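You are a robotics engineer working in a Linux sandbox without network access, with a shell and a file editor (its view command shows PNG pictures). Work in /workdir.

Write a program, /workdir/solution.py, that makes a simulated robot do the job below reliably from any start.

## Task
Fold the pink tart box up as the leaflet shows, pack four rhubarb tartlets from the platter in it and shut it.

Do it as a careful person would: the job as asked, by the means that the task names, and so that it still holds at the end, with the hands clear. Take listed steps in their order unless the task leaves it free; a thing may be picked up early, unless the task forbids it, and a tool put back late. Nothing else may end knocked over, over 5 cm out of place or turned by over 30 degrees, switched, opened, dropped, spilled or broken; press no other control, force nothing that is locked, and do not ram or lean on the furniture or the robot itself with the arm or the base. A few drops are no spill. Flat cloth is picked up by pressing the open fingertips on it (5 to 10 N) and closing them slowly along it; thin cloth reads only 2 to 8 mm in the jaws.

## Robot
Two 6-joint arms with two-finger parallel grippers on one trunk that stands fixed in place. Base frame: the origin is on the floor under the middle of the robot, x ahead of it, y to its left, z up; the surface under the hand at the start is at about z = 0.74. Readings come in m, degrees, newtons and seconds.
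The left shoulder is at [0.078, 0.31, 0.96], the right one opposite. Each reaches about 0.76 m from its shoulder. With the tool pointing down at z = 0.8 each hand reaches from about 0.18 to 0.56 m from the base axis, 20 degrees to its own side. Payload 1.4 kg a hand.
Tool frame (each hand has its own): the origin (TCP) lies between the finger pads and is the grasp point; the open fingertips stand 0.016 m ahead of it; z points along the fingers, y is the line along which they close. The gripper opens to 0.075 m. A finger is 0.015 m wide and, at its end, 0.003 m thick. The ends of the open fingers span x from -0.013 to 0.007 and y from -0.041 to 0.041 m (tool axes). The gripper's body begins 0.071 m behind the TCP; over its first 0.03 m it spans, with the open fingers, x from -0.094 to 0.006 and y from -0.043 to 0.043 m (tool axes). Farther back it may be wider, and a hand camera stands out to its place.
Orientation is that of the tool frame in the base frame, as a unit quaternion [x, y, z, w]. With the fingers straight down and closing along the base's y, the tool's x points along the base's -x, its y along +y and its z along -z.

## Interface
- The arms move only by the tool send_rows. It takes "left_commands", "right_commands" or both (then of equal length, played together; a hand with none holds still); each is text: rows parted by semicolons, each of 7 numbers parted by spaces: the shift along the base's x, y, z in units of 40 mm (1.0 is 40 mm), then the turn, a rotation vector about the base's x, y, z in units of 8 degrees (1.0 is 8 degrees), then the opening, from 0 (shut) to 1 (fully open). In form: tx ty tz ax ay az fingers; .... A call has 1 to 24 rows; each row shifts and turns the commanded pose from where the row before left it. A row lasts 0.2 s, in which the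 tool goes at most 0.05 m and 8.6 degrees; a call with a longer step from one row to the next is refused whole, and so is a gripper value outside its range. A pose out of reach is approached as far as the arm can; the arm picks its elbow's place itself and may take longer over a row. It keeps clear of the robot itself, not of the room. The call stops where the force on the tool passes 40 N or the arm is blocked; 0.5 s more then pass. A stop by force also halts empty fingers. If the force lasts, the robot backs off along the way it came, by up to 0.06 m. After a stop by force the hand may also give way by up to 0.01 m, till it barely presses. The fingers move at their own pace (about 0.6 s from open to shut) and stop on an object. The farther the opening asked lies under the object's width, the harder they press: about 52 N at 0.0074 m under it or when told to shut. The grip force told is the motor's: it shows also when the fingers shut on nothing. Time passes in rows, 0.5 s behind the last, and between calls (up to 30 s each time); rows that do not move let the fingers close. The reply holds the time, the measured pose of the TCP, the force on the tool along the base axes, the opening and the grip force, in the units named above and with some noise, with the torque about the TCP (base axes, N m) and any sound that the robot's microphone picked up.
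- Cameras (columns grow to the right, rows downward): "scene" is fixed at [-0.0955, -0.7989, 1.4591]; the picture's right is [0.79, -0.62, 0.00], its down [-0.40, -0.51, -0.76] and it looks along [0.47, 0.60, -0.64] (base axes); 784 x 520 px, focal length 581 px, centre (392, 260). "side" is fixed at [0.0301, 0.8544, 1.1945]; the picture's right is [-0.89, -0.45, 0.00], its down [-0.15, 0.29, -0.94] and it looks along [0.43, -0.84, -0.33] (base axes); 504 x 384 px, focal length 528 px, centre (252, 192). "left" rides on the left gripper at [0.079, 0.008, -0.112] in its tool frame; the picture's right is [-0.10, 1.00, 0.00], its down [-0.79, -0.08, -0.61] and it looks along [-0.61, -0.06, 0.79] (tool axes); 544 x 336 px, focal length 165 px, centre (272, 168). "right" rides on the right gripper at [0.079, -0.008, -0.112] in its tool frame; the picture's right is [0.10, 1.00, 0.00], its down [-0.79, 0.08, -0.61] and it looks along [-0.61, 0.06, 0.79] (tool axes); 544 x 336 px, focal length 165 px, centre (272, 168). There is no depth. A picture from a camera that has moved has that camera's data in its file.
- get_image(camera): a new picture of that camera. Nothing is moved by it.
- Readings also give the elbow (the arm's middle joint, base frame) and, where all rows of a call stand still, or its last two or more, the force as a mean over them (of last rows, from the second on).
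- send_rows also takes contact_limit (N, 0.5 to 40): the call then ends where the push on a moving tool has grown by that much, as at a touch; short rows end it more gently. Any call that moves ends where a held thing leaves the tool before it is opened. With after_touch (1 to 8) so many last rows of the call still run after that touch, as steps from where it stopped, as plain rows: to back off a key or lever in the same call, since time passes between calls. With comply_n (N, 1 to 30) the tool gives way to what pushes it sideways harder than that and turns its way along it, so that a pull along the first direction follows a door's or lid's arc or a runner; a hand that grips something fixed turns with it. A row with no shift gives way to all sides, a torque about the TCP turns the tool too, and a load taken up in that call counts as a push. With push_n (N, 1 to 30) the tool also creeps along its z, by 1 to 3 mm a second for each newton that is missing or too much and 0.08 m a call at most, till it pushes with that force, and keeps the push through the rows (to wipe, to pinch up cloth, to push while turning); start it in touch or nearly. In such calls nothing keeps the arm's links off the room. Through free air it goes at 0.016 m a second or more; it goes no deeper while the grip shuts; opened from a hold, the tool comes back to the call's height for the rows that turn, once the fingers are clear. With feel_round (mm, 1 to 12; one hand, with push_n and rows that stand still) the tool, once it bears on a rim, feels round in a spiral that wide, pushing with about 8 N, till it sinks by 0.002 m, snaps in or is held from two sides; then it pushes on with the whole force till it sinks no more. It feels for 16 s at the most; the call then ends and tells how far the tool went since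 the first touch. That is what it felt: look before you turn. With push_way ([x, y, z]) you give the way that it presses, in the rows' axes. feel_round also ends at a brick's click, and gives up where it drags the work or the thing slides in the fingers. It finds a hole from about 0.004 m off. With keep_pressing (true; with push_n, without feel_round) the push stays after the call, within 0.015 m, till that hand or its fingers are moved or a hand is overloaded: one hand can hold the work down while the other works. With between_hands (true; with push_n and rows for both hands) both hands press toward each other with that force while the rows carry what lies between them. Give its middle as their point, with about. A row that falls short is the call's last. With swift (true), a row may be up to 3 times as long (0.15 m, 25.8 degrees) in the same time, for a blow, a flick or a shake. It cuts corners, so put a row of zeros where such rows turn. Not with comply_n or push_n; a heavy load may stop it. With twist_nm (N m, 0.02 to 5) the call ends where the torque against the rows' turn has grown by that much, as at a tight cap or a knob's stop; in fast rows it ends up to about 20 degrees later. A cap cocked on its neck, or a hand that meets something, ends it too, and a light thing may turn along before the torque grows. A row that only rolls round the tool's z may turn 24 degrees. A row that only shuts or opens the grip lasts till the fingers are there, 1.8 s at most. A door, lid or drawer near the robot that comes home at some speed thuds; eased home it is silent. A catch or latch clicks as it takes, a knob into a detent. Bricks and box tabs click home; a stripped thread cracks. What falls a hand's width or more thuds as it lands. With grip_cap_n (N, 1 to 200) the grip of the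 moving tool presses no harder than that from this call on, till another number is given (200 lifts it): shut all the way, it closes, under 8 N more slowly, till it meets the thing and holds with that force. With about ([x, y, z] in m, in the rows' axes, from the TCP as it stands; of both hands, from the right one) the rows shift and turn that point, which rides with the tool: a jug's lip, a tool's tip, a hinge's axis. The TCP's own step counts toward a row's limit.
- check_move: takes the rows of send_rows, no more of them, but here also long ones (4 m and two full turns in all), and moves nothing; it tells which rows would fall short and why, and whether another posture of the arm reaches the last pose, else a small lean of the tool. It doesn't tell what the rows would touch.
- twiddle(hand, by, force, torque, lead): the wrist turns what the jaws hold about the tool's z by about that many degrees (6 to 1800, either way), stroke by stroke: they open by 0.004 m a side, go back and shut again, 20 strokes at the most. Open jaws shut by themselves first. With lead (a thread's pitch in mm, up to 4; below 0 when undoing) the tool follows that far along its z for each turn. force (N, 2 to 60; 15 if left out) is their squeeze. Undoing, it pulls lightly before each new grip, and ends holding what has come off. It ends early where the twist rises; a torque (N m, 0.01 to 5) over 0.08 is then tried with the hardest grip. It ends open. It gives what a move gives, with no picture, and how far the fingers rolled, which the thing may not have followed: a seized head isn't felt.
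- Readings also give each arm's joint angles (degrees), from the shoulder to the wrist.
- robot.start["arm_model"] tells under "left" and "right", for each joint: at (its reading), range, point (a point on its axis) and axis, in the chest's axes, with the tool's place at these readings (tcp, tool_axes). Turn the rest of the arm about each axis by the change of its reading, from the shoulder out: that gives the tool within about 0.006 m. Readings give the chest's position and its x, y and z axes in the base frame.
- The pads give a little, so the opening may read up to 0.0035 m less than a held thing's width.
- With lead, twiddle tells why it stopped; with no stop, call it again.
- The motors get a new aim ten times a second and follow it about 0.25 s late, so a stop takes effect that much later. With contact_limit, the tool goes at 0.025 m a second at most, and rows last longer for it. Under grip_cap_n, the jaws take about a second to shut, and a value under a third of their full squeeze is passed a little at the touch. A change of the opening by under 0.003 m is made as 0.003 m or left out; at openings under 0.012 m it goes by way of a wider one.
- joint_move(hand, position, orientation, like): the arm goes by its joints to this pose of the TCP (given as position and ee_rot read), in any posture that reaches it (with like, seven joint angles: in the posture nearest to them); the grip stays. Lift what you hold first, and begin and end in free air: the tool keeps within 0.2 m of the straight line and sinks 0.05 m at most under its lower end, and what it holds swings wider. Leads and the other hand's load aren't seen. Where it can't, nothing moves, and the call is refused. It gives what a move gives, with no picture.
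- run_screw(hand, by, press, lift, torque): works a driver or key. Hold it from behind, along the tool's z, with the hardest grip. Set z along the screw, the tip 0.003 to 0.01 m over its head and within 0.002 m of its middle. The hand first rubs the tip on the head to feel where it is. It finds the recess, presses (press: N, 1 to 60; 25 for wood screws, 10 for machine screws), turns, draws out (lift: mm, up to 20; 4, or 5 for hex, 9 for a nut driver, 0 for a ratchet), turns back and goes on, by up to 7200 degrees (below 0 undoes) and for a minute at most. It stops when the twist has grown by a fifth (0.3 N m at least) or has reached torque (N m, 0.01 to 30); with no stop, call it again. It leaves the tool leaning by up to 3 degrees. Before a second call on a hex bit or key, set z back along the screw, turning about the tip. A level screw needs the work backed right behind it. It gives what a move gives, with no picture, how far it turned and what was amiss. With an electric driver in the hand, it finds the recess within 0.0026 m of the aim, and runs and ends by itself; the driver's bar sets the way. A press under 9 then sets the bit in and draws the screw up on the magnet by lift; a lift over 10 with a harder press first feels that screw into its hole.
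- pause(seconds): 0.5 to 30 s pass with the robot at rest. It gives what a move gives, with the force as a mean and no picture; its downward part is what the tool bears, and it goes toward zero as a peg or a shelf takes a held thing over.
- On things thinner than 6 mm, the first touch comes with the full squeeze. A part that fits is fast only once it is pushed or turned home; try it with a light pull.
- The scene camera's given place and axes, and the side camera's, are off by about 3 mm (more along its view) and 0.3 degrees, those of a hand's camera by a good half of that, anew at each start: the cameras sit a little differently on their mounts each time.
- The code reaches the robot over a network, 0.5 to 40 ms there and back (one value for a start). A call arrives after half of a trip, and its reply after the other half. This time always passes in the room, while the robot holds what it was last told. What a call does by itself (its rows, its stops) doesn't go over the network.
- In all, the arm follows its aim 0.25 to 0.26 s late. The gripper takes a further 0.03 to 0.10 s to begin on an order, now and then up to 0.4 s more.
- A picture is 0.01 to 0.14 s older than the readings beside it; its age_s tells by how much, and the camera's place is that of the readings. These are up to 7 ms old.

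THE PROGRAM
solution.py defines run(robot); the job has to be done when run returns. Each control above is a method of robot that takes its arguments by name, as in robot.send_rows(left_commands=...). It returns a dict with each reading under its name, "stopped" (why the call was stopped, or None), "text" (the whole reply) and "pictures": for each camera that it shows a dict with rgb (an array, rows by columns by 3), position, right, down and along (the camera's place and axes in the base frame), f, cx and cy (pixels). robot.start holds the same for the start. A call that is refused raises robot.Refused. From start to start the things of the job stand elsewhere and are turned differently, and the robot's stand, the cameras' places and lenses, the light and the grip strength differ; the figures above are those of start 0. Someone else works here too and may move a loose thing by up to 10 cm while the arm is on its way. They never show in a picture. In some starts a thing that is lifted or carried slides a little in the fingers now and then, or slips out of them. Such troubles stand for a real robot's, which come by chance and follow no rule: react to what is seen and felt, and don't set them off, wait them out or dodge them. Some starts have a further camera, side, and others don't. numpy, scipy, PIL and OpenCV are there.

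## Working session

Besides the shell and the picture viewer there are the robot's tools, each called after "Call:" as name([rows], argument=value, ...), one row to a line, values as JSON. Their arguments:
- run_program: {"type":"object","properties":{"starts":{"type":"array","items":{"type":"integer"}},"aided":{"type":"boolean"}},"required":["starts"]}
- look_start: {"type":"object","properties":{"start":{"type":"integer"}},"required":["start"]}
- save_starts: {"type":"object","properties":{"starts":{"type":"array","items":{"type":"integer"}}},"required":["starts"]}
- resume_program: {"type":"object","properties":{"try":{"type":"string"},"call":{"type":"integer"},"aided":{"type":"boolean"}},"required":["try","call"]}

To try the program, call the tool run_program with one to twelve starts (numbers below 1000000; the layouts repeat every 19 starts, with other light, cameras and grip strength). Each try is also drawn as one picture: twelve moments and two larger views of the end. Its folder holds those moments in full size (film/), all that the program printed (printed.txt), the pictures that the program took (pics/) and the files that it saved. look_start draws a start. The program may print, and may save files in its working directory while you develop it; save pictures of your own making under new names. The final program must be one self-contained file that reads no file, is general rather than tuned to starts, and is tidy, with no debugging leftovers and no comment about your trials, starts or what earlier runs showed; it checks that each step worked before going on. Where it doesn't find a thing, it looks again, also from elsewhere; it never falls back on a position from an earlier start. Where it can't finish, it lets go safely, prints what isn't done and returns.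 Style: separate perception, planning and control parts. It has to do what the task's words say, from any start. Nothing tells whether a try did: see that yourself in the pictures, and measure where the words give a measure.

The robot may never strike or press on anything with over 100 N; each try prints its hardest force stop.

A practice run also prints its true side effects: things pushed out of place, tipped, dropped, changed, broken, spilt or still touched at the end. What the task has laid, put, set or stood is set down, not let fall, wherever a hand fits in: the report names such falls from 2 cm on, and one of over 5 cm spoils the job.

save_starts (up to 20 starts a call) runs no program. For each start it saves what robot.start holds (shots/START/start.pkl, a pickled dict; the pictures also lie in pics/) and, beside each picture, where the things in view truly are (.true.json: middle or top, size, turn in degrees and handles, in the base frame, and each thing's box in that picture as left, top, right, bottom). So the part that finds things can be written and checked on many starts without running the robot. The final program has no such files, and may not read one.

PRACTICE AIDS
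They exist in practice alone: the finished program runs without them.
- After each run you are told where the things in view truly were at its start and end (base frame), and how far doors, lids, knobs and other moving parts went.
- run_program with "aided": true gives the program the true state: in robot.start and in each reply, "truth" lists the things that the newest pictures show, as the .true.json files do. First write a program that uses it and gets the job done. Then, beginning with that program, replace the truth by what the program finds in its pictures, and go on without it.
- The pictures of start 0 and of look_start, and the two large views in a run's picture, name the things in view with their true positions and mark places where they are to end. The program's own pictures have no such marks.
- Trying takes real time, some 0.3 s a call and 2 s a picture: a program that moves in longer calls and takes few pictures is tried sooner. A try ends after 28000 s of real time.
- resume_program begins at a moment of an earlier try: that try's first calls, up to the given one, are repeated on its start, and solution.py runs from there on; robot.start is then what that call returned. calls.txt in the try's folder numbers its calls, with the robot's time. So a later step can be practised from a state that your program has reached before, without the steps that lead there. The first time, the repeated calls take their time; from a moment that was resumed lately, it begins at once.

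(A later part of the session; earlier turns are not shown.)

View /workdir/v/a.png

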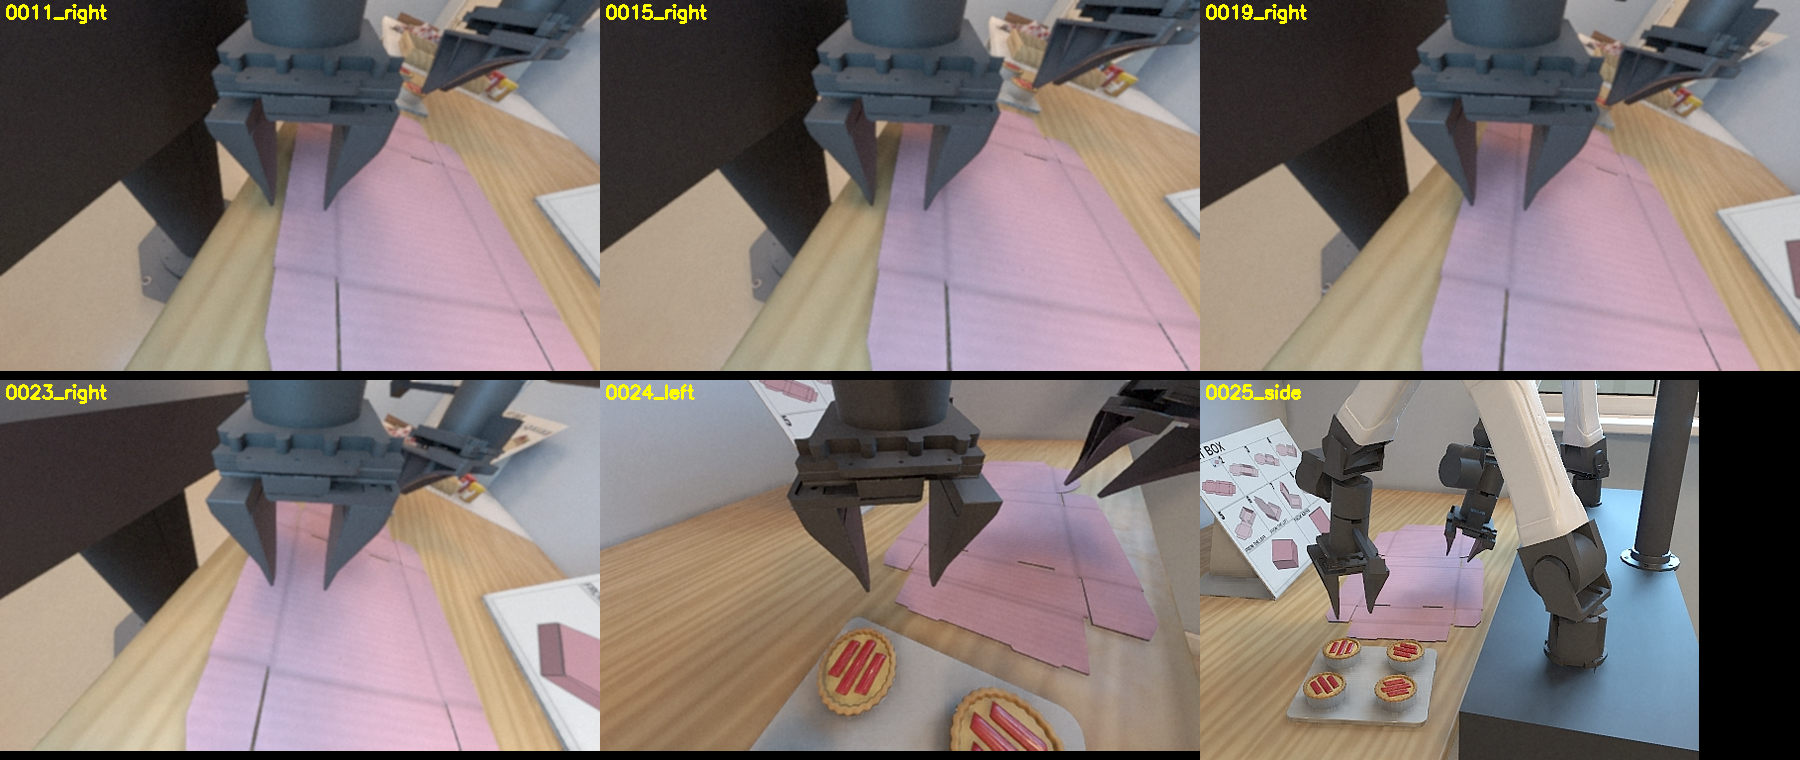

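```bash
cd /workdir && wc -l src/*.py exp/*.py *.py && cat mk.sh && cat src/a_geometry.py src/b_arm.py src/c_box.py
```

```text
   71 src/a_geometry.py
   84 src/b_arm.py
   77 src/c_box.py
   54 src/d_vision.py
   79 src/d_vision2.py
  169 src/d_vision3.py
   41 src/e_plan.py
  153 src/f_control.py
   35 exp/ctl0.py
   82 exp/dev.py
   23 exp/e1.py
   29 exp/e2.py
   16 exp/e3.py
   20 exp/e4.py
   36 lib.py
   18 show.py
  830 solution.py
    6 t1.py
   18 t2.py
   23 t3.py
   35 t4.py
   17 t5.py
   12 t6.py
    6 t7.py
   26 t8.py
   18 t9.py
   18 t_dim.py
   23 t_kin.py
   20 vp.py
 2039 total
#!/bin/sh
cd /workdir; cat src/*.py exp/dev.py exp/$1.py > solution.py; python3 -m py_compile solution.py
"""Fold the pink tart box, pack four tartlets in it and shut it."""
import copy

import cv2
import numpy as np
from scipy.spatial.transform import Rotation

# =====================================================================================
# Geometry
# =====================================================================================

X, Y, Z = np.eye(3)


def unit(v):
    v = np.asarray(v, float)
    return v / (np.linalg.norm(v, axis=-1, keepdims=True) + 1e-12)


def turn(vector):
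    """Rotation matrix of a rotation vector (radians)."""
    return cv2.Rodrigues(np.asarray(vector, float))[0]


def turn_deg(axis, degrees):
    return turn(unit(axis) * np.radians(degrees))


def turn_vector(matrix):
    return Rotation.from_matrix(matrix[:3, :3]).as_rotvec()


def pose(rotation=None, position=(0, 0, 0)):
    result = np.eye(4)
    if rotation is not None:
        result[:3, :3] = rotation
    result[:3, 3] = position
    return result


def inverse(frame):
    return pose(frame[:3, :3].T, -frame[:3, :3].T @ frame[:3, 3])


def apply(frame, points):
    return np.asarray(points, float) @ frame[:3, :3].T + frame[:3, 3]


def shifted(frame, shift):
    return pose(frame[:3, :3], frame[:3, 3] + shift)


def about(point, axis, degrees):
    """The motion that turns about a line."""
    rotation = turn_deg(axis, degrees)
    return pose(rotation, point - rotation @ np.asarray(point, float))


def difference(a, b):
    """Shift and rotation vector that lead from pose a to pose b."""
    return np.r_[b[:3, 3] - a[:3, 3], turn_vector(b[:3, :3] @ a[:3, :3].T)]


def moved(frame, step):
    return pose(turn(step[3:]) @ frame[:3, :3], frame[:3, 3] + step[:3])


def heading(degrees):
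    return np.array([np.cos(np.radians(degrees)), np.sin(np.radians(degrees)), 0.0])


class Arm:
    """Kinematics of one arm, from the robot's own arm model. Angles are in radians."""
    JOINTS = [0, 1, 3, 4, 5, 6]

    def __init__(self, model, chest):
        self.zero = np.radians(model["at"])[self.JOINTS]
        self.low, self.high = np.radians(model["range"])[self.JOINTS].T
        self.points = apply(chest, model["point"])[self.JOINTS]
        self.axes = unit(np.array(model["axis"])[self.JOINTS] @ chest[:3, :3].T)
        axes = Rotation.from_matrix(np.array(model["tool_axes"]).T).as_matrix()
        self.tool = chest @ pose(axes, model["tcp"])

    def displaced(self, motion):
        arm = copy.copy(self)
        arm.points, arm.axes = apply(motion, self.points), self.axes @ motion[:3, :3].T
        arm.tool = motion @ self.tool
        return arm

    def chain(self, q):
        """Tool pose, and a point and the axis of each joint."""
        rotation, shift = np.eye(3), np.zeros(3)
        points, axes = np.empty((6, 3)), np.empty((6, 3))
        for j, (point, axis) in enumerate(zip(self.points, self.axes)):
            points[j], axes[j] = rotation @ point + shift, rotation @ axis
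            rotation = rotation @ turn(axis * (q[j] - self.zero[j]))
            shift = points[j] - rotation @ point
        return pose(rotation, shift) @ self.tool, points, axes

    def forward(self, q):
        return self.chain(q)[0]

    def jacobian(self, q):
        tool, points, axes = self.chain(q)
        return tool, np.vstack([np.cross(axes, tool[:3, 3] - points).T, axes.T])

    def solve(self, goal, q):
        """Joint angles near q for a tool pose, and how far (m) they miss it."""
        weight = np.array([1, 1, 1, 0.2, 0.2, 0.2])
        q = np.array(q, float)
        for _ in range(40):
            tool, jac = self.jacobian(q)
            error, jac = difference(tool, goal) * weight, jac * weight[:, None]
            miss = np.linalg.norm(error)
            if miss < 1e-5:
                break
            step = np.linalg.solve(jac.T @ jac + (1e-6 + 0.02 * miss) * np.eye(6), jac.T @ error)
            new = np.clip(q + step * min(1.0, 0.5 / np.abs(step).max()), self.low, self.high)
            if np.abs(new - q).max() < 1e-5:
                break
            q = new
        return q, miss

    def weight_torques(self, q):
        """Rough torque (N m) of the arm's own weight on each joint."""
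        tool, points, axes = self.chain(q)
        centres = [points[0], points[1:3].mean(0), points[2:4].mean(0), points[4],
                   points[5] - 0.03 * tool[:3, 2], points[5] + 0.05 * tool[:3, 2]]
        weights = np.array([0, 14, 10, 4.5, 4, 8.0])
        levers = [weights[j:] @ (centres[j:] - points[j]) for j in range(6)]
        return (axes * np.cross(levers, -Z)).sum(1)

    def margin(self, q):
        """Degrees left to the nearest joint limit."""
        return np.degrees(min((q - self.low).min(), (self.high - q).min()))


def block(xs, ys, zs):
    return np.array([(x, y, z) for x in xs for y in ys for z in zs])


def gripper_hulls(width):
    """Corners of the gripper's convex parts in the tool frame."""
    blade = [(0.002, 0.016, 0.003), (-0.009, 0.016, 0.003), (0.008, -0.058, 0.028),
             (-0.045, -0.027, 0.018), (-0.06, -0.058, 0.028)]
    heel = [(0.008, -0.05, 0.028), (0.008, -0.064, 0.028), (-0.098, -0.05, 0.028),
            (-0.098, -0.064, 0.028), (-0.06, -0.038, 0.02)]
    hulls = [np.array([(x, s * (width / 2 + y), z) for x, z, thick in part for y in (0, thick)])
             for part in (blade, heel) for s in (-1, 1)]
    hulls.append(block((-0.095, 0.006), (-0.048, 0.048), (-0.088, -0.055)))
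    hulls.append(np.array([0.03 * heading(a) + (-0.044, 0, z)
                           for a in range(0, 360, 30) for z in (-0.085, -0.2)]))
    return hulls


# The die-cut of the box. Box frame: origin in the middle of the floor panel, y toward the
# rolled front wall, z up. The "near" side is at -x, the "far" side at +x.
CARD = 0.003
WALL = 0.0505
SIDE_X, EAR_Y, END_Y = 0.0865, 0.0882, 0.0916
TOP_Y, INNER_Y, TAB_Y = 0.1418, 0.1487, 0.1965
WING_X, WING_EDGE, FLAP_Y, FLAP_EDGE = 0.0825, 0.1228, 0.3145, 0.3555


class Panel:
    """A stiff convex piece of the blank; a positive angle folds it up and inward."""

    def __init__(self, parent, pivot, outward, outline):
        self.parent = parent
        self.pivot = np.array([*pivot, 0.0])
        self.outward = np.array([*outward, 0.0])
        self.axis = np.cross(self.outward, Z)
        outline = np.array(outline, float)
        if cv2.contourArea(outline.astype(np.float32), oriented=True) < 0:
            outline = outline[::-1]
        self.outline = np.c_[outline, np.zeros(len(outline))]
        self.edges = np.roll(self.outline, -1, 0) - self.outline
        self.normals = np.cross(unit(self.edges), Z)
        self.offsets = (self.normals * self.outline).sum(1)

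    def outside_by(self, points):
        return (points @ self.normals.T - self.offsets).max(-1)


def die_cut():
    def both(half):
        return half + [(-x, y) for x, y in reversed(half)]

    rim = SIDE_X + WALL
    panels = {
        "floor": Panel(None, (0, 0), (1, 0), both([(SIDE_X, -END_Y), (SIDE_X, END_Y)])),
        "front": Panel("floor", (0, END_Y), (0, 1), both([(SIDE_X, END_Y), (SIDE_X, TOP_Y)])),
        "top": Panel("front", (0, TOP_Y), (0, 1), both([(0.0833, TOP_Y), (0.0833, INNER_Y)])),
        "inner": Panel("top", (0, INNER_Y), (0, 1), both([(0.0833, INNER_Y), (0.0818, TAB_Y)])),
        "back": Panel("floor", (0, -END_Y), (0, -1), both([(SIDE_X, -END_Y), (SIDE_X, -TOP_Y)])),
        "lid": Panel("back", (0, -TOP_Y), (0, -1), both([(WING_X, -TOP_Y), (WING_X, -FLAP_Y)])),
        "flap": Panel("lid", (0, -FLAP_Y), (0, -1), both([(0.0765, -FLAP_Y), (0.066, -FLAP_EDGE)])),
    }
    for name, s in (("near", -1), ("far", 1)):
        def mirrored(points):
            return [(s * x, y) for x, y in points]

        panels[name] = Panel("floor", (s * SIDE_X, 0), (s, 0), mirrored(
            [(SIDE_X, -EAR_Y), (rim, -EAR_Y), (rim, EAR_Y), (SIDE_X, EAR_Y)]))
        for end, e, tip in (("front", 1, 0.1472), ("back", -1, 0.1447)):
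            panels[f"{name} {end} ear"] = Panel(name, (s * 0.112, e * EAR_Y), (0, e), mirrored(
                [(0.0888, e * EAR_Y), (0.135, e * EAR_Y), (0.135, e * (tip - 0.02)),
                 (0.1255, e * tip), (0.0888, e * tip)]))
        panels[f"{name} wing"] = Panel("lid", (s * WING_X, -0.228), (s, 0), mirrored(
            [(WING_X, -0.1465), (0.0963, -0.1548), (0.1089, -0.1687), (WING_EDGE, -0.194),
             (WING_EDGE, -0.291), (WING_X, -0.307)]))
    return panels


PANELS = die_cut()
NAMES = list(PANELS)


def lineage(name):
    """The creases between a panel and the floor."""
    return [] if name == "floor" else [name] + lineage(PANELS[name].parent)


def panel_frames(angles):
    """For each panel, the map from the flat blank to the box frame."""
    frames = {"floor": np.eye(4)}
    for name in NAMES[1:]:
        panel = PANELS[name]
        frames[name] = frames[panel.parent] @ about(panel.pivot, panel.axis, angles.get(name, 0))
    return frames
```

```bash
cd /workdir && cat src/d_vision.py src/d_vision2.py src/d_vision3.py src/e_plan.py src/f_control.py
```

```text
# =====================================================================================
# Perception
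# =====================================================================================

TABLE = 0.74


class Picture:
    """An image with its pinhole camera; `frame` is the camera's pose in the base frame."""

    def __init__(self, data):
        self.rgb = np.asarray(data["rgb"])
        axes = np.array([data["right"], data["down"], data["along"]], float).T
        self.frame = pose(Rotation.from_matrix(axes).as_matrix(), data["position"])
        self.focal = data["f"]
        self.centre = np.array([data["cx"], data["cy"]], float)
        smooth = cv2.GaussianBlur(self.rgb.astype(np.float32), (0, 0), 0.7)
        red, green, blue = np.moveaxis(smooth, -1, 0)
        self.grey = smooth.mean(-1)
        self.magenta = 0.42 * red + 0.58 * blue - green
        self.pink = self.magenta / (self.grey + 25)

    def project(self, points, frame=None):
        local = apply(inverse(self.frame if frame is None else frame), points)
        return self.centre + self.focal * local[..., :2] / np.maximum(local[..., 2:], 1e-3)

    def rays(self, pixels, frame=None):
        local = (np.asarray(pixels) - self.centre) / self.focal
        local = np.concatenate([local, np.ones_like(local[..., :1])], -1)
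        return local @ (self.frame if frame is None else frame)[:3, :3].T

    def shows(self, pixels, border=2):
        height, width = self.grey.shape
        return ((pixels >= border) & (pixels <= (width - 1 - border, height - 1 - border))).all(-1)


def sample(image, pixels):
    pixels = np.asarray(pixels, np.float32)
    grid = pixels if pixels.ndim == 3 else pixels[None]
    values = cv2.remap(image, grid, None, cv2.INTER_LINEAR, borderMode=cv2.BORDER_REPLICATE)
    return values if pixels.ndim == 3 else values[0]


def cast(frames, origin, rays):
    """Index of the first panel on each ray (-1 for none) and its depth."""
    depth, hit = np.full(len(rays), np.inf), np.full(len(rays), -1)
    for index, name in enumerate(NAMES):
        start, way = apply(inverse(frames[name]), origin), rays @ frames[name][:3, :3]
        t = (np.sign(start[2]) * CARD / 2 - start[2]) / (way[:, 2] + 1e-12)
        found = (t > 0) & (t < depth) & (PANELS[name].outside_by(start + t[:, None] * way) < 0)
        depth[found], hit[found] = t[found], index
    return hit, depth


def rim_samples(spacing=0.005):
    """Points along the outline of each panel with their outward normals (flat blank)."""
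    result = {}
    for name, panel in PANELS.items():
        points, normals = [], []
        for corner, edge, normal in zip(panel.outline, panel.edges, panel.normals):
            count = max(1, int(np.linalg.norm(edge) / spacing))
            points += [corner + edge * (i + 0.5) / count for i in range(count)]
            normals += [normal] * count
        points, normals = np.array(points), np.array(normals)
        beyond = points + 0.0003 * normals
        crease = np.any([p.outside_by(beyond) < 0 for p in PANELS.values()], 0)
        result[name] = points, normals, crease
    return result


RIMS = rim_samples()
CARRIES = np.array([[crease in lineage(name) for crease in NAMES] for name in NAMES])


class Edges:
    """The edges of the box that a camera (pose in the box frame) should see."""

    def __init__(self, picture, camera, angles):
        self.picture, self.camera = picture, camera
        self.frames = panel_frames(angles)
        eye = camera[:3, 3]
        parts = []
        for index, name in enumerate(NAMES):
            frame = self.frames[name]
            points, normals, crease = RIMS[name]
            face = np.sign(apply(inverse(frame), eye)[2])
            points = apply(frame, points + face * CARD / 2 * Z)
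            parts.append((points, normals @ frame[:3, :3].T, np.cross(Z, normals) @ frame[:3, :3].T,
                          crease, np.full(len(points), index)))
        points, outward, along, crease, panel = map(np.concatenate, zip(*parts))
        pixels = picture.project(points, camera)
        across = unit((picture.project(points + 1e-4 * along, camera) - pixels)[:, ::-1] * (1, -1))
        spread = ((picture.project(points + 1e-3 * outward, camera) - pixels) * across).sum(1)
        across *= np.sign(spread)[:, None]
        depth = (points - eye) @ camera[:3, 2]
        inside, _ = cast(self.frames, eye, picture.rays(pixels - 1.5 * across, camera))
        close, close_depth = cast(self.frames, eye, picture.rays(pixels + 1.5 * across, camera))
        beyond, _ = cast(self.frames, eye, picture.rays(pixels + 5 * across, camera))
        seen = picture.shows(pixels, 4) & (depth > 0.03) & (inside == panel)
        seen &= close_depth > depth - 0.004
        self.points, self.pixels, self.across = points[seen], pixels[seen], across[seen]
        self.panel, self.crease, self.outward = panel[seen], crease[seen], outward[seen]
        self.outline = ((close < 0) & (beyond < 0))[seen]

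    def match(self, reach):
        """How many pixels outward each edge is seen, and whether it is seen at all."""
        steps = np.arange(-reach - 3, reach + 3.01, 0.5)
        line = self.pixels[:, None] + steps[:, None] * self.across[:, None]
        pink = sample(self.picture.pink, line)
        drop = pink[:, 4:-8] - pink[:, 8:-4]
        fits = (pink[:, :-12] > 0.1) & (pink[:, :-12] < 0.32) & (pink[:, 12:] < -0.02)
        fits &= self.picture.shows(line[:, 6:-6])
        score = drop * fits * (1 - 0.5 * (steps[6:-6] / reach) ** 2)
        best = np.clip(score.argmax(1), 1, drop.shape[1] - 2)
        rows = np.arange(len(best))
        a, b, c = (drop[rows, best + k] for k in (-1, 0, 1))
        fine = np.clip(0.5 * (a - c) / np.minimum(a - 2 * b + c, -1e-6), -1, 1)
        return steps[6:-6][best] + 0.5 * fine, (score[rows, best] > 0.04) & self.outline

    def slopes(self):
        """Pixels outward for a twist of the box (m, rad) and for each crease (rad)."""
        rotation = self.camera[:3, :3]
        local = (self.points - self.camera[:3, 3]) @ rotation
        gradient = np.c_[self.across, -(self.across * local[:, :2]).sum(1) / local[:, 2]]
        gradient = (gradient * self.picture.focal / local[:, 2:]) @ rotation.T
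        twist = np.c_[gradient, np.cross(self.points, gradient)]
        screws = []
        for name in NAMES:
            axis = self.frames[name][:3, :3] @ PANELS[name].axis
            screws.append(np.r_[np.cross(apply(self.frames[name], PANELS[name].pivot), axis), axis])
        return twist, twist @ np.array(screws).T * CARRIES[self.panel]


SIDES = ("left", "right")


def camera_mount(side):
    """Nominal pose of a hand camera in its tool frame."""
    s = 1 if side == "left" else -1
    axes = [[-0.0974 * s, 0.9953, 0], [-0.787, -0.077 * s, -0.6121], [-0.6092, -0.0597 * s, 0.7908]]
    return pose(Rotation.from_matrix(np.array(axes).T).as_matrix(), [0.079, 0.0077 * s, -0.112])


def twist_map(axes, centre):
    """Twists about the origin for shifts along, and turns about, `axes` at `centre`."""
    return np.block([[axes, np.cross(centre, axes.T).T], [np.zeros((3, 3)), axes]])


class Tracker:
    """A Kalman filter over the box (place, creases) and the errors of arms and cameras."""
    PASSING = np.radians([0.1, 0.1, 0.1, 0.15, 0.15, 0.15])
    RESTING = np.array([0.0003, 0.002, 0.002])

    def __init__(self, arms):
        self.arms = arms
        rad = np.radians
        blocks = {"place": (0, [0.1, 0.1, 0.5]), "rest": (0, self.RESTING),
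                  "creases": (0, np.full(len(NAMES), 1e-3))}
        for side in SIDES:
            blocks[side, "foot"] = 0, [0.02, 0.006, 0.008, *rad([0.7, 0.9, 0.2])]
            blocks[side, "zero"] = 0, rad([0.5, 0.9, 0.9, 3.5, 1.5, 2.5])
            blocks[side, "play"] = -rad([0.17, 0.11, 0.05, 0.1, 0.09, 0.02]), rad([0.04] * 6)
            blocks[side, "sag"] = rad([0, 0.06, 0.04, 0.5, 0.7, 0]), rad([0.03] * 3 + [0.25] * 3)
            blocks[side, "passing"] = 0, self.PASSING
            blocks[side, "mount"] = 0, [0.0013] * 3 + [0.0025] * 3
        for camera in ("scene", "side"):
            blocks[camera, "mount"] = 0, [0.003, 0.003, 0.006] + [0.005] * 3
        self.at, mean, spread = {}, [], []
        for key, (value, sigma) in blocks.items():
            self.at[key] = np.arange(len(mean), len(mean) + len(sigma))
            mean += list(np.broadcast_to(value, len(sigma)))
            spread += list(sigma)
        self.state, self.covariance = np.array(mean, float), np.diag(np.square(spread))
        for side in SIDES:
            self.bound_tool_error(side)

    def bound_tool_error(self, side):
        """Whatever the joints' errors, the tool is read to within a centimetre or so."""
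        tool, slope = self.tool(side, np.radians([0, 25, 100, 55, 90, 0]), np.zeros(6))
        slope = (twist_map(np.eye(3), -tool[:3, 3]) @ slope)[:3]
        cross = self.covariance @ slope.T
        self.covariance -= cross @ np.linalg.solve(slope @ cross + 0.008 ** 2 * np.eye(3), cross.T)

    def __getitem__(self, key):
        return self.state[self.at[key]]

    @property
    def box(self):
        (x, y, yaw), (z, roll, pitch) = self["place"], self["rest"]
        return pose(turn([roll, pitch, 0]) @ turn(Z * yaw), [x, y, TABLE + CARD / 2 + z])

    @property
    def angles(self):
        return dict(zip(NAMES, np.degrees(self["creases"])))

    def reset(self, index, value, sigma):
        self.state[index] = value
        self.covariance[index, :] = self.covariance[:, index] = 0
        self.covariance[index, index] = np.square(sigma)

    def expect_box(self, place=None, shift=0.003):
        """The box may have moved by about `shift`, from where it was or from `place`."""
        index = self.at["place"]
        if place is not None:
            self.state[index] = place
        self.covariance[index, index] += np.square([shift, shift, 8 * shift])
        self.reset(self.at["rest"], 0, self.RESTING)

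    def expect_crease(self, name, degrees=None, sigma=10):
        degrees = self.angles[name] if degrees is None else degrees
        self.reset(self.at["creases"][NAMES.index(name)], np.radians(degrees), np.radians(sigma))

    def crease_sigma(self, name):
        index = self.at["creases"][NAMES.index(name)]
        return np.degrees(np.sqrt(self.covariance[index, index]))

    def arm_moved(self, side, change):
        """What a picture told about an arm's passing error fades as the arm moves."""
        index = self.at[side, "passing"]
        keep = np.exp(-np.abs(change).max() / np.radians(25))
        self.state[index] *= keep
        self.covariance[index, :] *= keep
        self.covariance[:, index] *= keep
        self.covariance[index, index] += (1 - keep ** 2) * self.PASSING ** 2

    def joint_error(self, side, q, direction):
        """True joint angles less the motors' readings."""
        return (self[side, "zero"] + self[side, "passing"] + self[side, "play"] * direction
                + self[side, "sag"] * self.arms[side].weight_torques(q))

    def arm(self, side):
        """An arm as it truly stands."""
        foot, arm = self[side, "foot"], self.arms[side]
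        centre = arm.points[0]
        return arm.displaced(pose(turn(foot[3:]), centre + foot[:3]) @ pose(None, -centre))

    def tool(self, side, q, direction):
        """A tool's true pose for motor readings, and its twist for each entry of the state."""
        arm, slope = self.arm(side), np.zeros((6, len(self.state)))
        tool, jac = arm.jacobian(q + self.joint_error(side, q, direction))
        jac = twist_map(np.eye(3), tool[:3, 3]) @ jac
        slope[:, self.at[side, "foot"]] = twist_map(np.eye(3), arm.points[0])
        slope[:, self.at[side, "zero"]] = slope[:, self.at[side, "passing"]] = jac
        slope[:, self.at[side, "play"]] = jac * direction
        slope[:, self.at[side, "sag"]] = jac * arm.weight_torques(q)
        return tool, slope

    def camera(self, picture):
        """A picture's true camera pose, and its twist for each entry of the state."""
        name, frame, slope = picture.name, picture.frame, np.zeros((6, len(self.state)))
        if name in SIDES:
            tool, slope = self.tool(name, *picture.joints[name])
            frame = tool @ camera_mount(name)
        mount = self[name, "mount"]
        frame = frame @ pose(turn(mount[3:]), mount[:3])
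        slope[:, self.at[name, "mount"]] = twist_map(frame[:3, :3], frame[:3, 3])
        return frame, slope

    def view(self, picture):
        """The camera in the box frame, and the box's apparent twist for each entry."""
        frame, slope = self.camera(picture)
        box = self.box
        own = twist_map(np.eye(3), box[:3, 3])
        slope = -slope
        slope[:, self.at["place"]], slope[:, self.at["rest"]] = own[:, [0, 1, 5]], own[:, 2:5]
        back = inverse(box)
        return back @ frame, twist_map(back[:3, :3], back[:3, 3]) @ slope

    def update(self, pictures, reaches=(16, 10, 6, 4, 3, 2), start=None):
        """Fit the model's edges to the pictures. Returns the share of edges that fit."""
        prior, information = self.state.copy(), np.linalg.inv(self.covariance)
        if start is not None:
            self.state = start.copy()
        for reach in reaches:
            slopes, offsets, expected = [], [], 0
            for picture in pictures:
                camera, slope = self.view(picture)
                edges = Edges(picture, camera, self.angles)
                if len(edges.pixels) == 0:
                    continue
                offset, found = edges.match(reach)
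                twist, creases = edges.slopes()
                slope = twist @ slope
                slope[:, self.at["creases"]] = creases
                slopes.append(slope[found])
                offsets.append(offset[found])
                expected += edges.outline.sum()
            if not slopes:
                self.state = prior
                return 0.0
            slope, offset = np.vstack(slopes), np.concatenate(offsets)
            step = np.zeros(len(prior))
            for scale in (2, 3, 4, 4):
                weight = 1 / (1 + ((offset - slope @ step) * scale / reach) ** 2) / (0.7 * reach)
                normal = information + (slope.T * weight) @ slope
                step = np.linalg.solve(
                    normal, (slope.T * weight) @ offset + information @ (prior - self.state))
            self.state = self.state + step
        self.covariance = np.linalg.inv(normal)
        return (np.abs(offset - slope @ step) < 1).sum() / max(expected, 1)


# =====================================================================================
# Planning
# =====================================================================================

TIP = 0.016
DOWN = np.diag([-1.0, 1.0, -1.0])


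def joint_path(arm, start, end, speed=1.0):
    """A smooth line in joint space, one posture a row."""
    frames = [arm.forward(start + (end - start) * t) for t in np.linspace(0, 1, 6)]
    steps = np.array([difference(a, b) for a, b in zip(frames, frames[1:])])
    length = 5 * max(np.linalg.norm(steps[:, :3], axis=1).max() / 0.04,
                     np.linalg.norm(steps[:, 3:], axis=1).max() / 0.13) / speed
    pace = np.cumsum([0.5] + [1.0] * int(length) + [0.5, 0.2])
    return [start + (end - start) * t for t in pace / pace[-1]]


def line(start, end, step=0.01, degrees=6.0):
    """Tool poses on a straight line, without the first."""
    change = difference(start, end)
    count = 1 + int(max(np.linalg.norm(change[:3]) / step,
                        np.degrees(np.linalg.norm(change[3:])) / degrees))
    return [moved(start, change * (i + 1) / count) for i in range(count)]


def trace(arm, frames, q):
    """Joint angles along tool poses, and the worst miss."""
    path, worst = [], 0.0
    for frame in frames:
        q, miss = arm.solve(frame, q)
        path.append(q)
        worst = max(worst, miss)
    return path, worst


def tool_at(rotation, point, on_tool=(0, 0, TIP)):
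    """The tool pose that puts a point of the tool on a point in space."""
    return pose(rotation, np.asarray(point) - rotation @ np.asarray(on_tool, float))


# =====================================================================================
# Control
# =====================================================================================

ROW_TIME = 0.2
FULL_OPEN = 0.075
STIFFNESS = np.array([80, 80, 80, 10, 10, 10.0])
WRIST_DELAY = np.array([0, 0, 0, 0.1, 0.1, 0.1])


class Hand:
    """One arm: its readings, its aim, and how far friction keeps each joint from its aim."""

    def __init__(self, side, tracker, reply):
        self.side, self.tracker, self.model = side, tracker, tracker.arms[side]
        self.motors, self.direction = None, np.zeros(6)
        self.read(reply)
        self.aim = self.motors.copy()
        self.lead = np.zeros(6)
        self.friction = np.radians([[0.27, 1.45, 0.95, 1.0, 0.95, 0.8]] * 2)
        self.opening = self.width
        self.goal = self.q

    def read(self, reply):
        side = self.side
        motors = np.radians(reply[f"{side}_joint angles"])[Arm.JOINTS]
        tool, jac = self.model.jacobian(motors)
        rest = np.array(reply[f"{side}_position"]) - tool[:3, 3]
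        motors += jac[:3].T @ np.linalg.solve(jac[:3] @ jac[:3].T + 0.04 * np.eye(3), rest)
        if self.motors is not None:
            change = motors - self.motors
            change[np.abs(change) < np.radians(0.12)] = 0
            self.direction = np.clip(self.direction + change / np.radians(0.2), -1, 1)
            self.tracker.arm_moved(side, change)
        self.motors = motors
        self.width = reply[f"{side}_gripper_width"]
        self.force = np.array(reply[f"{side}_ft_force"])

    @property
    def arm(self):
        return self.tracker.arm(self.side)

    @property
    def q(self):
        return self.motors + self.tracker.joint_error(self.side, self.motors, self.direction)

    @property
    def pose(self):
        return self.arm.forward(self.q)

    def aims(self, path, pushes=None):
        """Motor aims that make the arm follow true joint angles and push with given forces."""
        result, before = [], self.goal
        for k, q in enumerate(path):
            change, before = q - before, q
            moving = np.abs(change) > np.radians(0.04)
            self.lead = np.where(moving, np.sign(change), self.lead)
            lead, load = self.lead, 0
            if pushes is not None and np.any(pushes[k]):
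                tool, jac = self.arm.jacobian(q)
                load = jac.T @ np.r_[pushes[k], np.cross(TIP * tool[:3, 2], pushes[k])] / STIFFNESS
            drag = np.where(lead > 0, self.friction[0], self.friction[1]) * lead
            ahead = (path[k + 1] - q) / ROW_TIME * WRIST_DELAY if k + 1 < len(path) else 0
            result.append(q - self.tracker.joint_error(self.side, q, lead) + drag + load + ahead)
        self.goal = path[-1]
        return result

    def learn_friction(self):
        """After a free move, the distance of each joint from its aim is its friction."""
        lag = (self.aim - self.motors) * self.lead
        for j in np.flatnonzero(self.lead * self.direction > 0.5):
            row = 0 if self.lead[j] > 0 else 1
            self.friction[row, j] += 0.4 * (np.clip(lag[j], -0.003, 0.045) - self.friction[row, j])

    def rows(self, aims, openings):
        rows = []
        for aim, opening in zip(aims, openings):
            step = difference(self.model.forward(self.aim), self.model.forward(aim))
            values = [*step[:3] / 0.04, *np.degrees(step[3:]) / 8, min(1, opening / FULL_OPEN)]
            rows.append(" ".join(f"{v:.5f}" for v in values))
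            self.aim, self.opening = aim, opening
        return ";".join(rows)


class Rig:
    """Both arms and the cameras."""

    def __init__(self, robot):
        self.robot = robot
        start = robot.start
        chest = pose(np.array(start["chest axes"]).T, np.round(start["chest position"], 3))
        self.tracker = Tracker({s: Arm(start["arm_model"][s], chest) for s in SIDES})
        self.hands = {side: Hand(side, self.tracker, start) for side in SIDES}
        self.reply = start

    def picture(self, name, data=None):
        data = data or self.robot.get_image(camera=name)["pictures"][name]
        picture = Picture(data)
        picture.name = name
        picture.joints = {s: (h.motors.copy(), h.direction.copy()) for s, h in self.hands.items()}
        picture.widths = {s: h.width for s, h in self.hands.items()}
        return picture

    def send(self, hand, aims, opening=None, **options):
        """Send motor aims, one a row; long steps are split."""
        openings = np.broadcast_to(hand.opening if opening is None else opening, len(aims))
        steps, before = [], hand.aim
        for aim, width in zip(aims, openings):
            aim = np.clip(aim, hand.model.low + 0.005, hand.model.high - 0.005)
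            step = difference(hand.model.forward(before), hand.model.forward(aim))
            count = 1 + int(max(np.linalg.norm(step[:3]) / 0.048, np.linalg.norm(step[3:]) / 0.145))
            steps += [(before + (aim - before) * (i + 1) / count, width) for i in range(count)]
            before = aim
        for first in range(0, len(steps), 24):
            rows = hand.rows(*zip(*steps[first:first + 24]))
            self.reply = self.robot.send_rows(**{f"{hand.side}_commands": rows}, **options)
            for each in self.hands.values():
                each.read(self.reply)
            if self.reply["stopped"] or "out of reach" in self.reply["text"]:
                hand.aim, hand.goal = hand.motors.copy(), hand.q
                return False
        return True

    def follow(self, hand, path, opening=None, pushes=None, rest=0, **options):
        aims = hand.aims(path, pushes)
        return self.send(hand, aims + aims[-1:] * rest, opening, **options)

    def settle(self, hand, goal, tolerance=0.0018, tries=4):
        """Work the fingertips in free air up to a pose; the sticky big joints move least."""
        for _ in range(tries):
            hand.learn_friction()
            tool, jac = hand.arm.jacobian(hand.q)
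            error = apply(goal, TIP * Z) - apply(tool, TIP * Z)
            if np.linalg.norm(error) < tolerance:
                break
            hand.goal = hand.q
            if np.linalg.norm(error) > 0.007:
                target = hand.arm.solve(goal, hand.q)[0]
            else:
                ease = np.array([0.3, 0, 0.6, 1, 1, 0])
                step = ease * (jac[:3].T @ np.linalg.solve(
                    jac[:3] * ease @ jac[:3].T + 3e-4 * np.eye(3), error))
                target = hand.q + step * (np.abs(step) > np.radians(0.08))
            self.nudge(hand, target - hand.q)
        hand.goal = hand.q

    def nudge(self, hand, change):
        lead = np.where(change != 0, np.sign(change), hand.lead)
        fresh = hand.motors + change + np.where(lead > 0, *hand.friction) * lead
        self.send(hand, [np.where(change != 0, fresh, hand.aim)] * 2)
        hand.lead = lead
```

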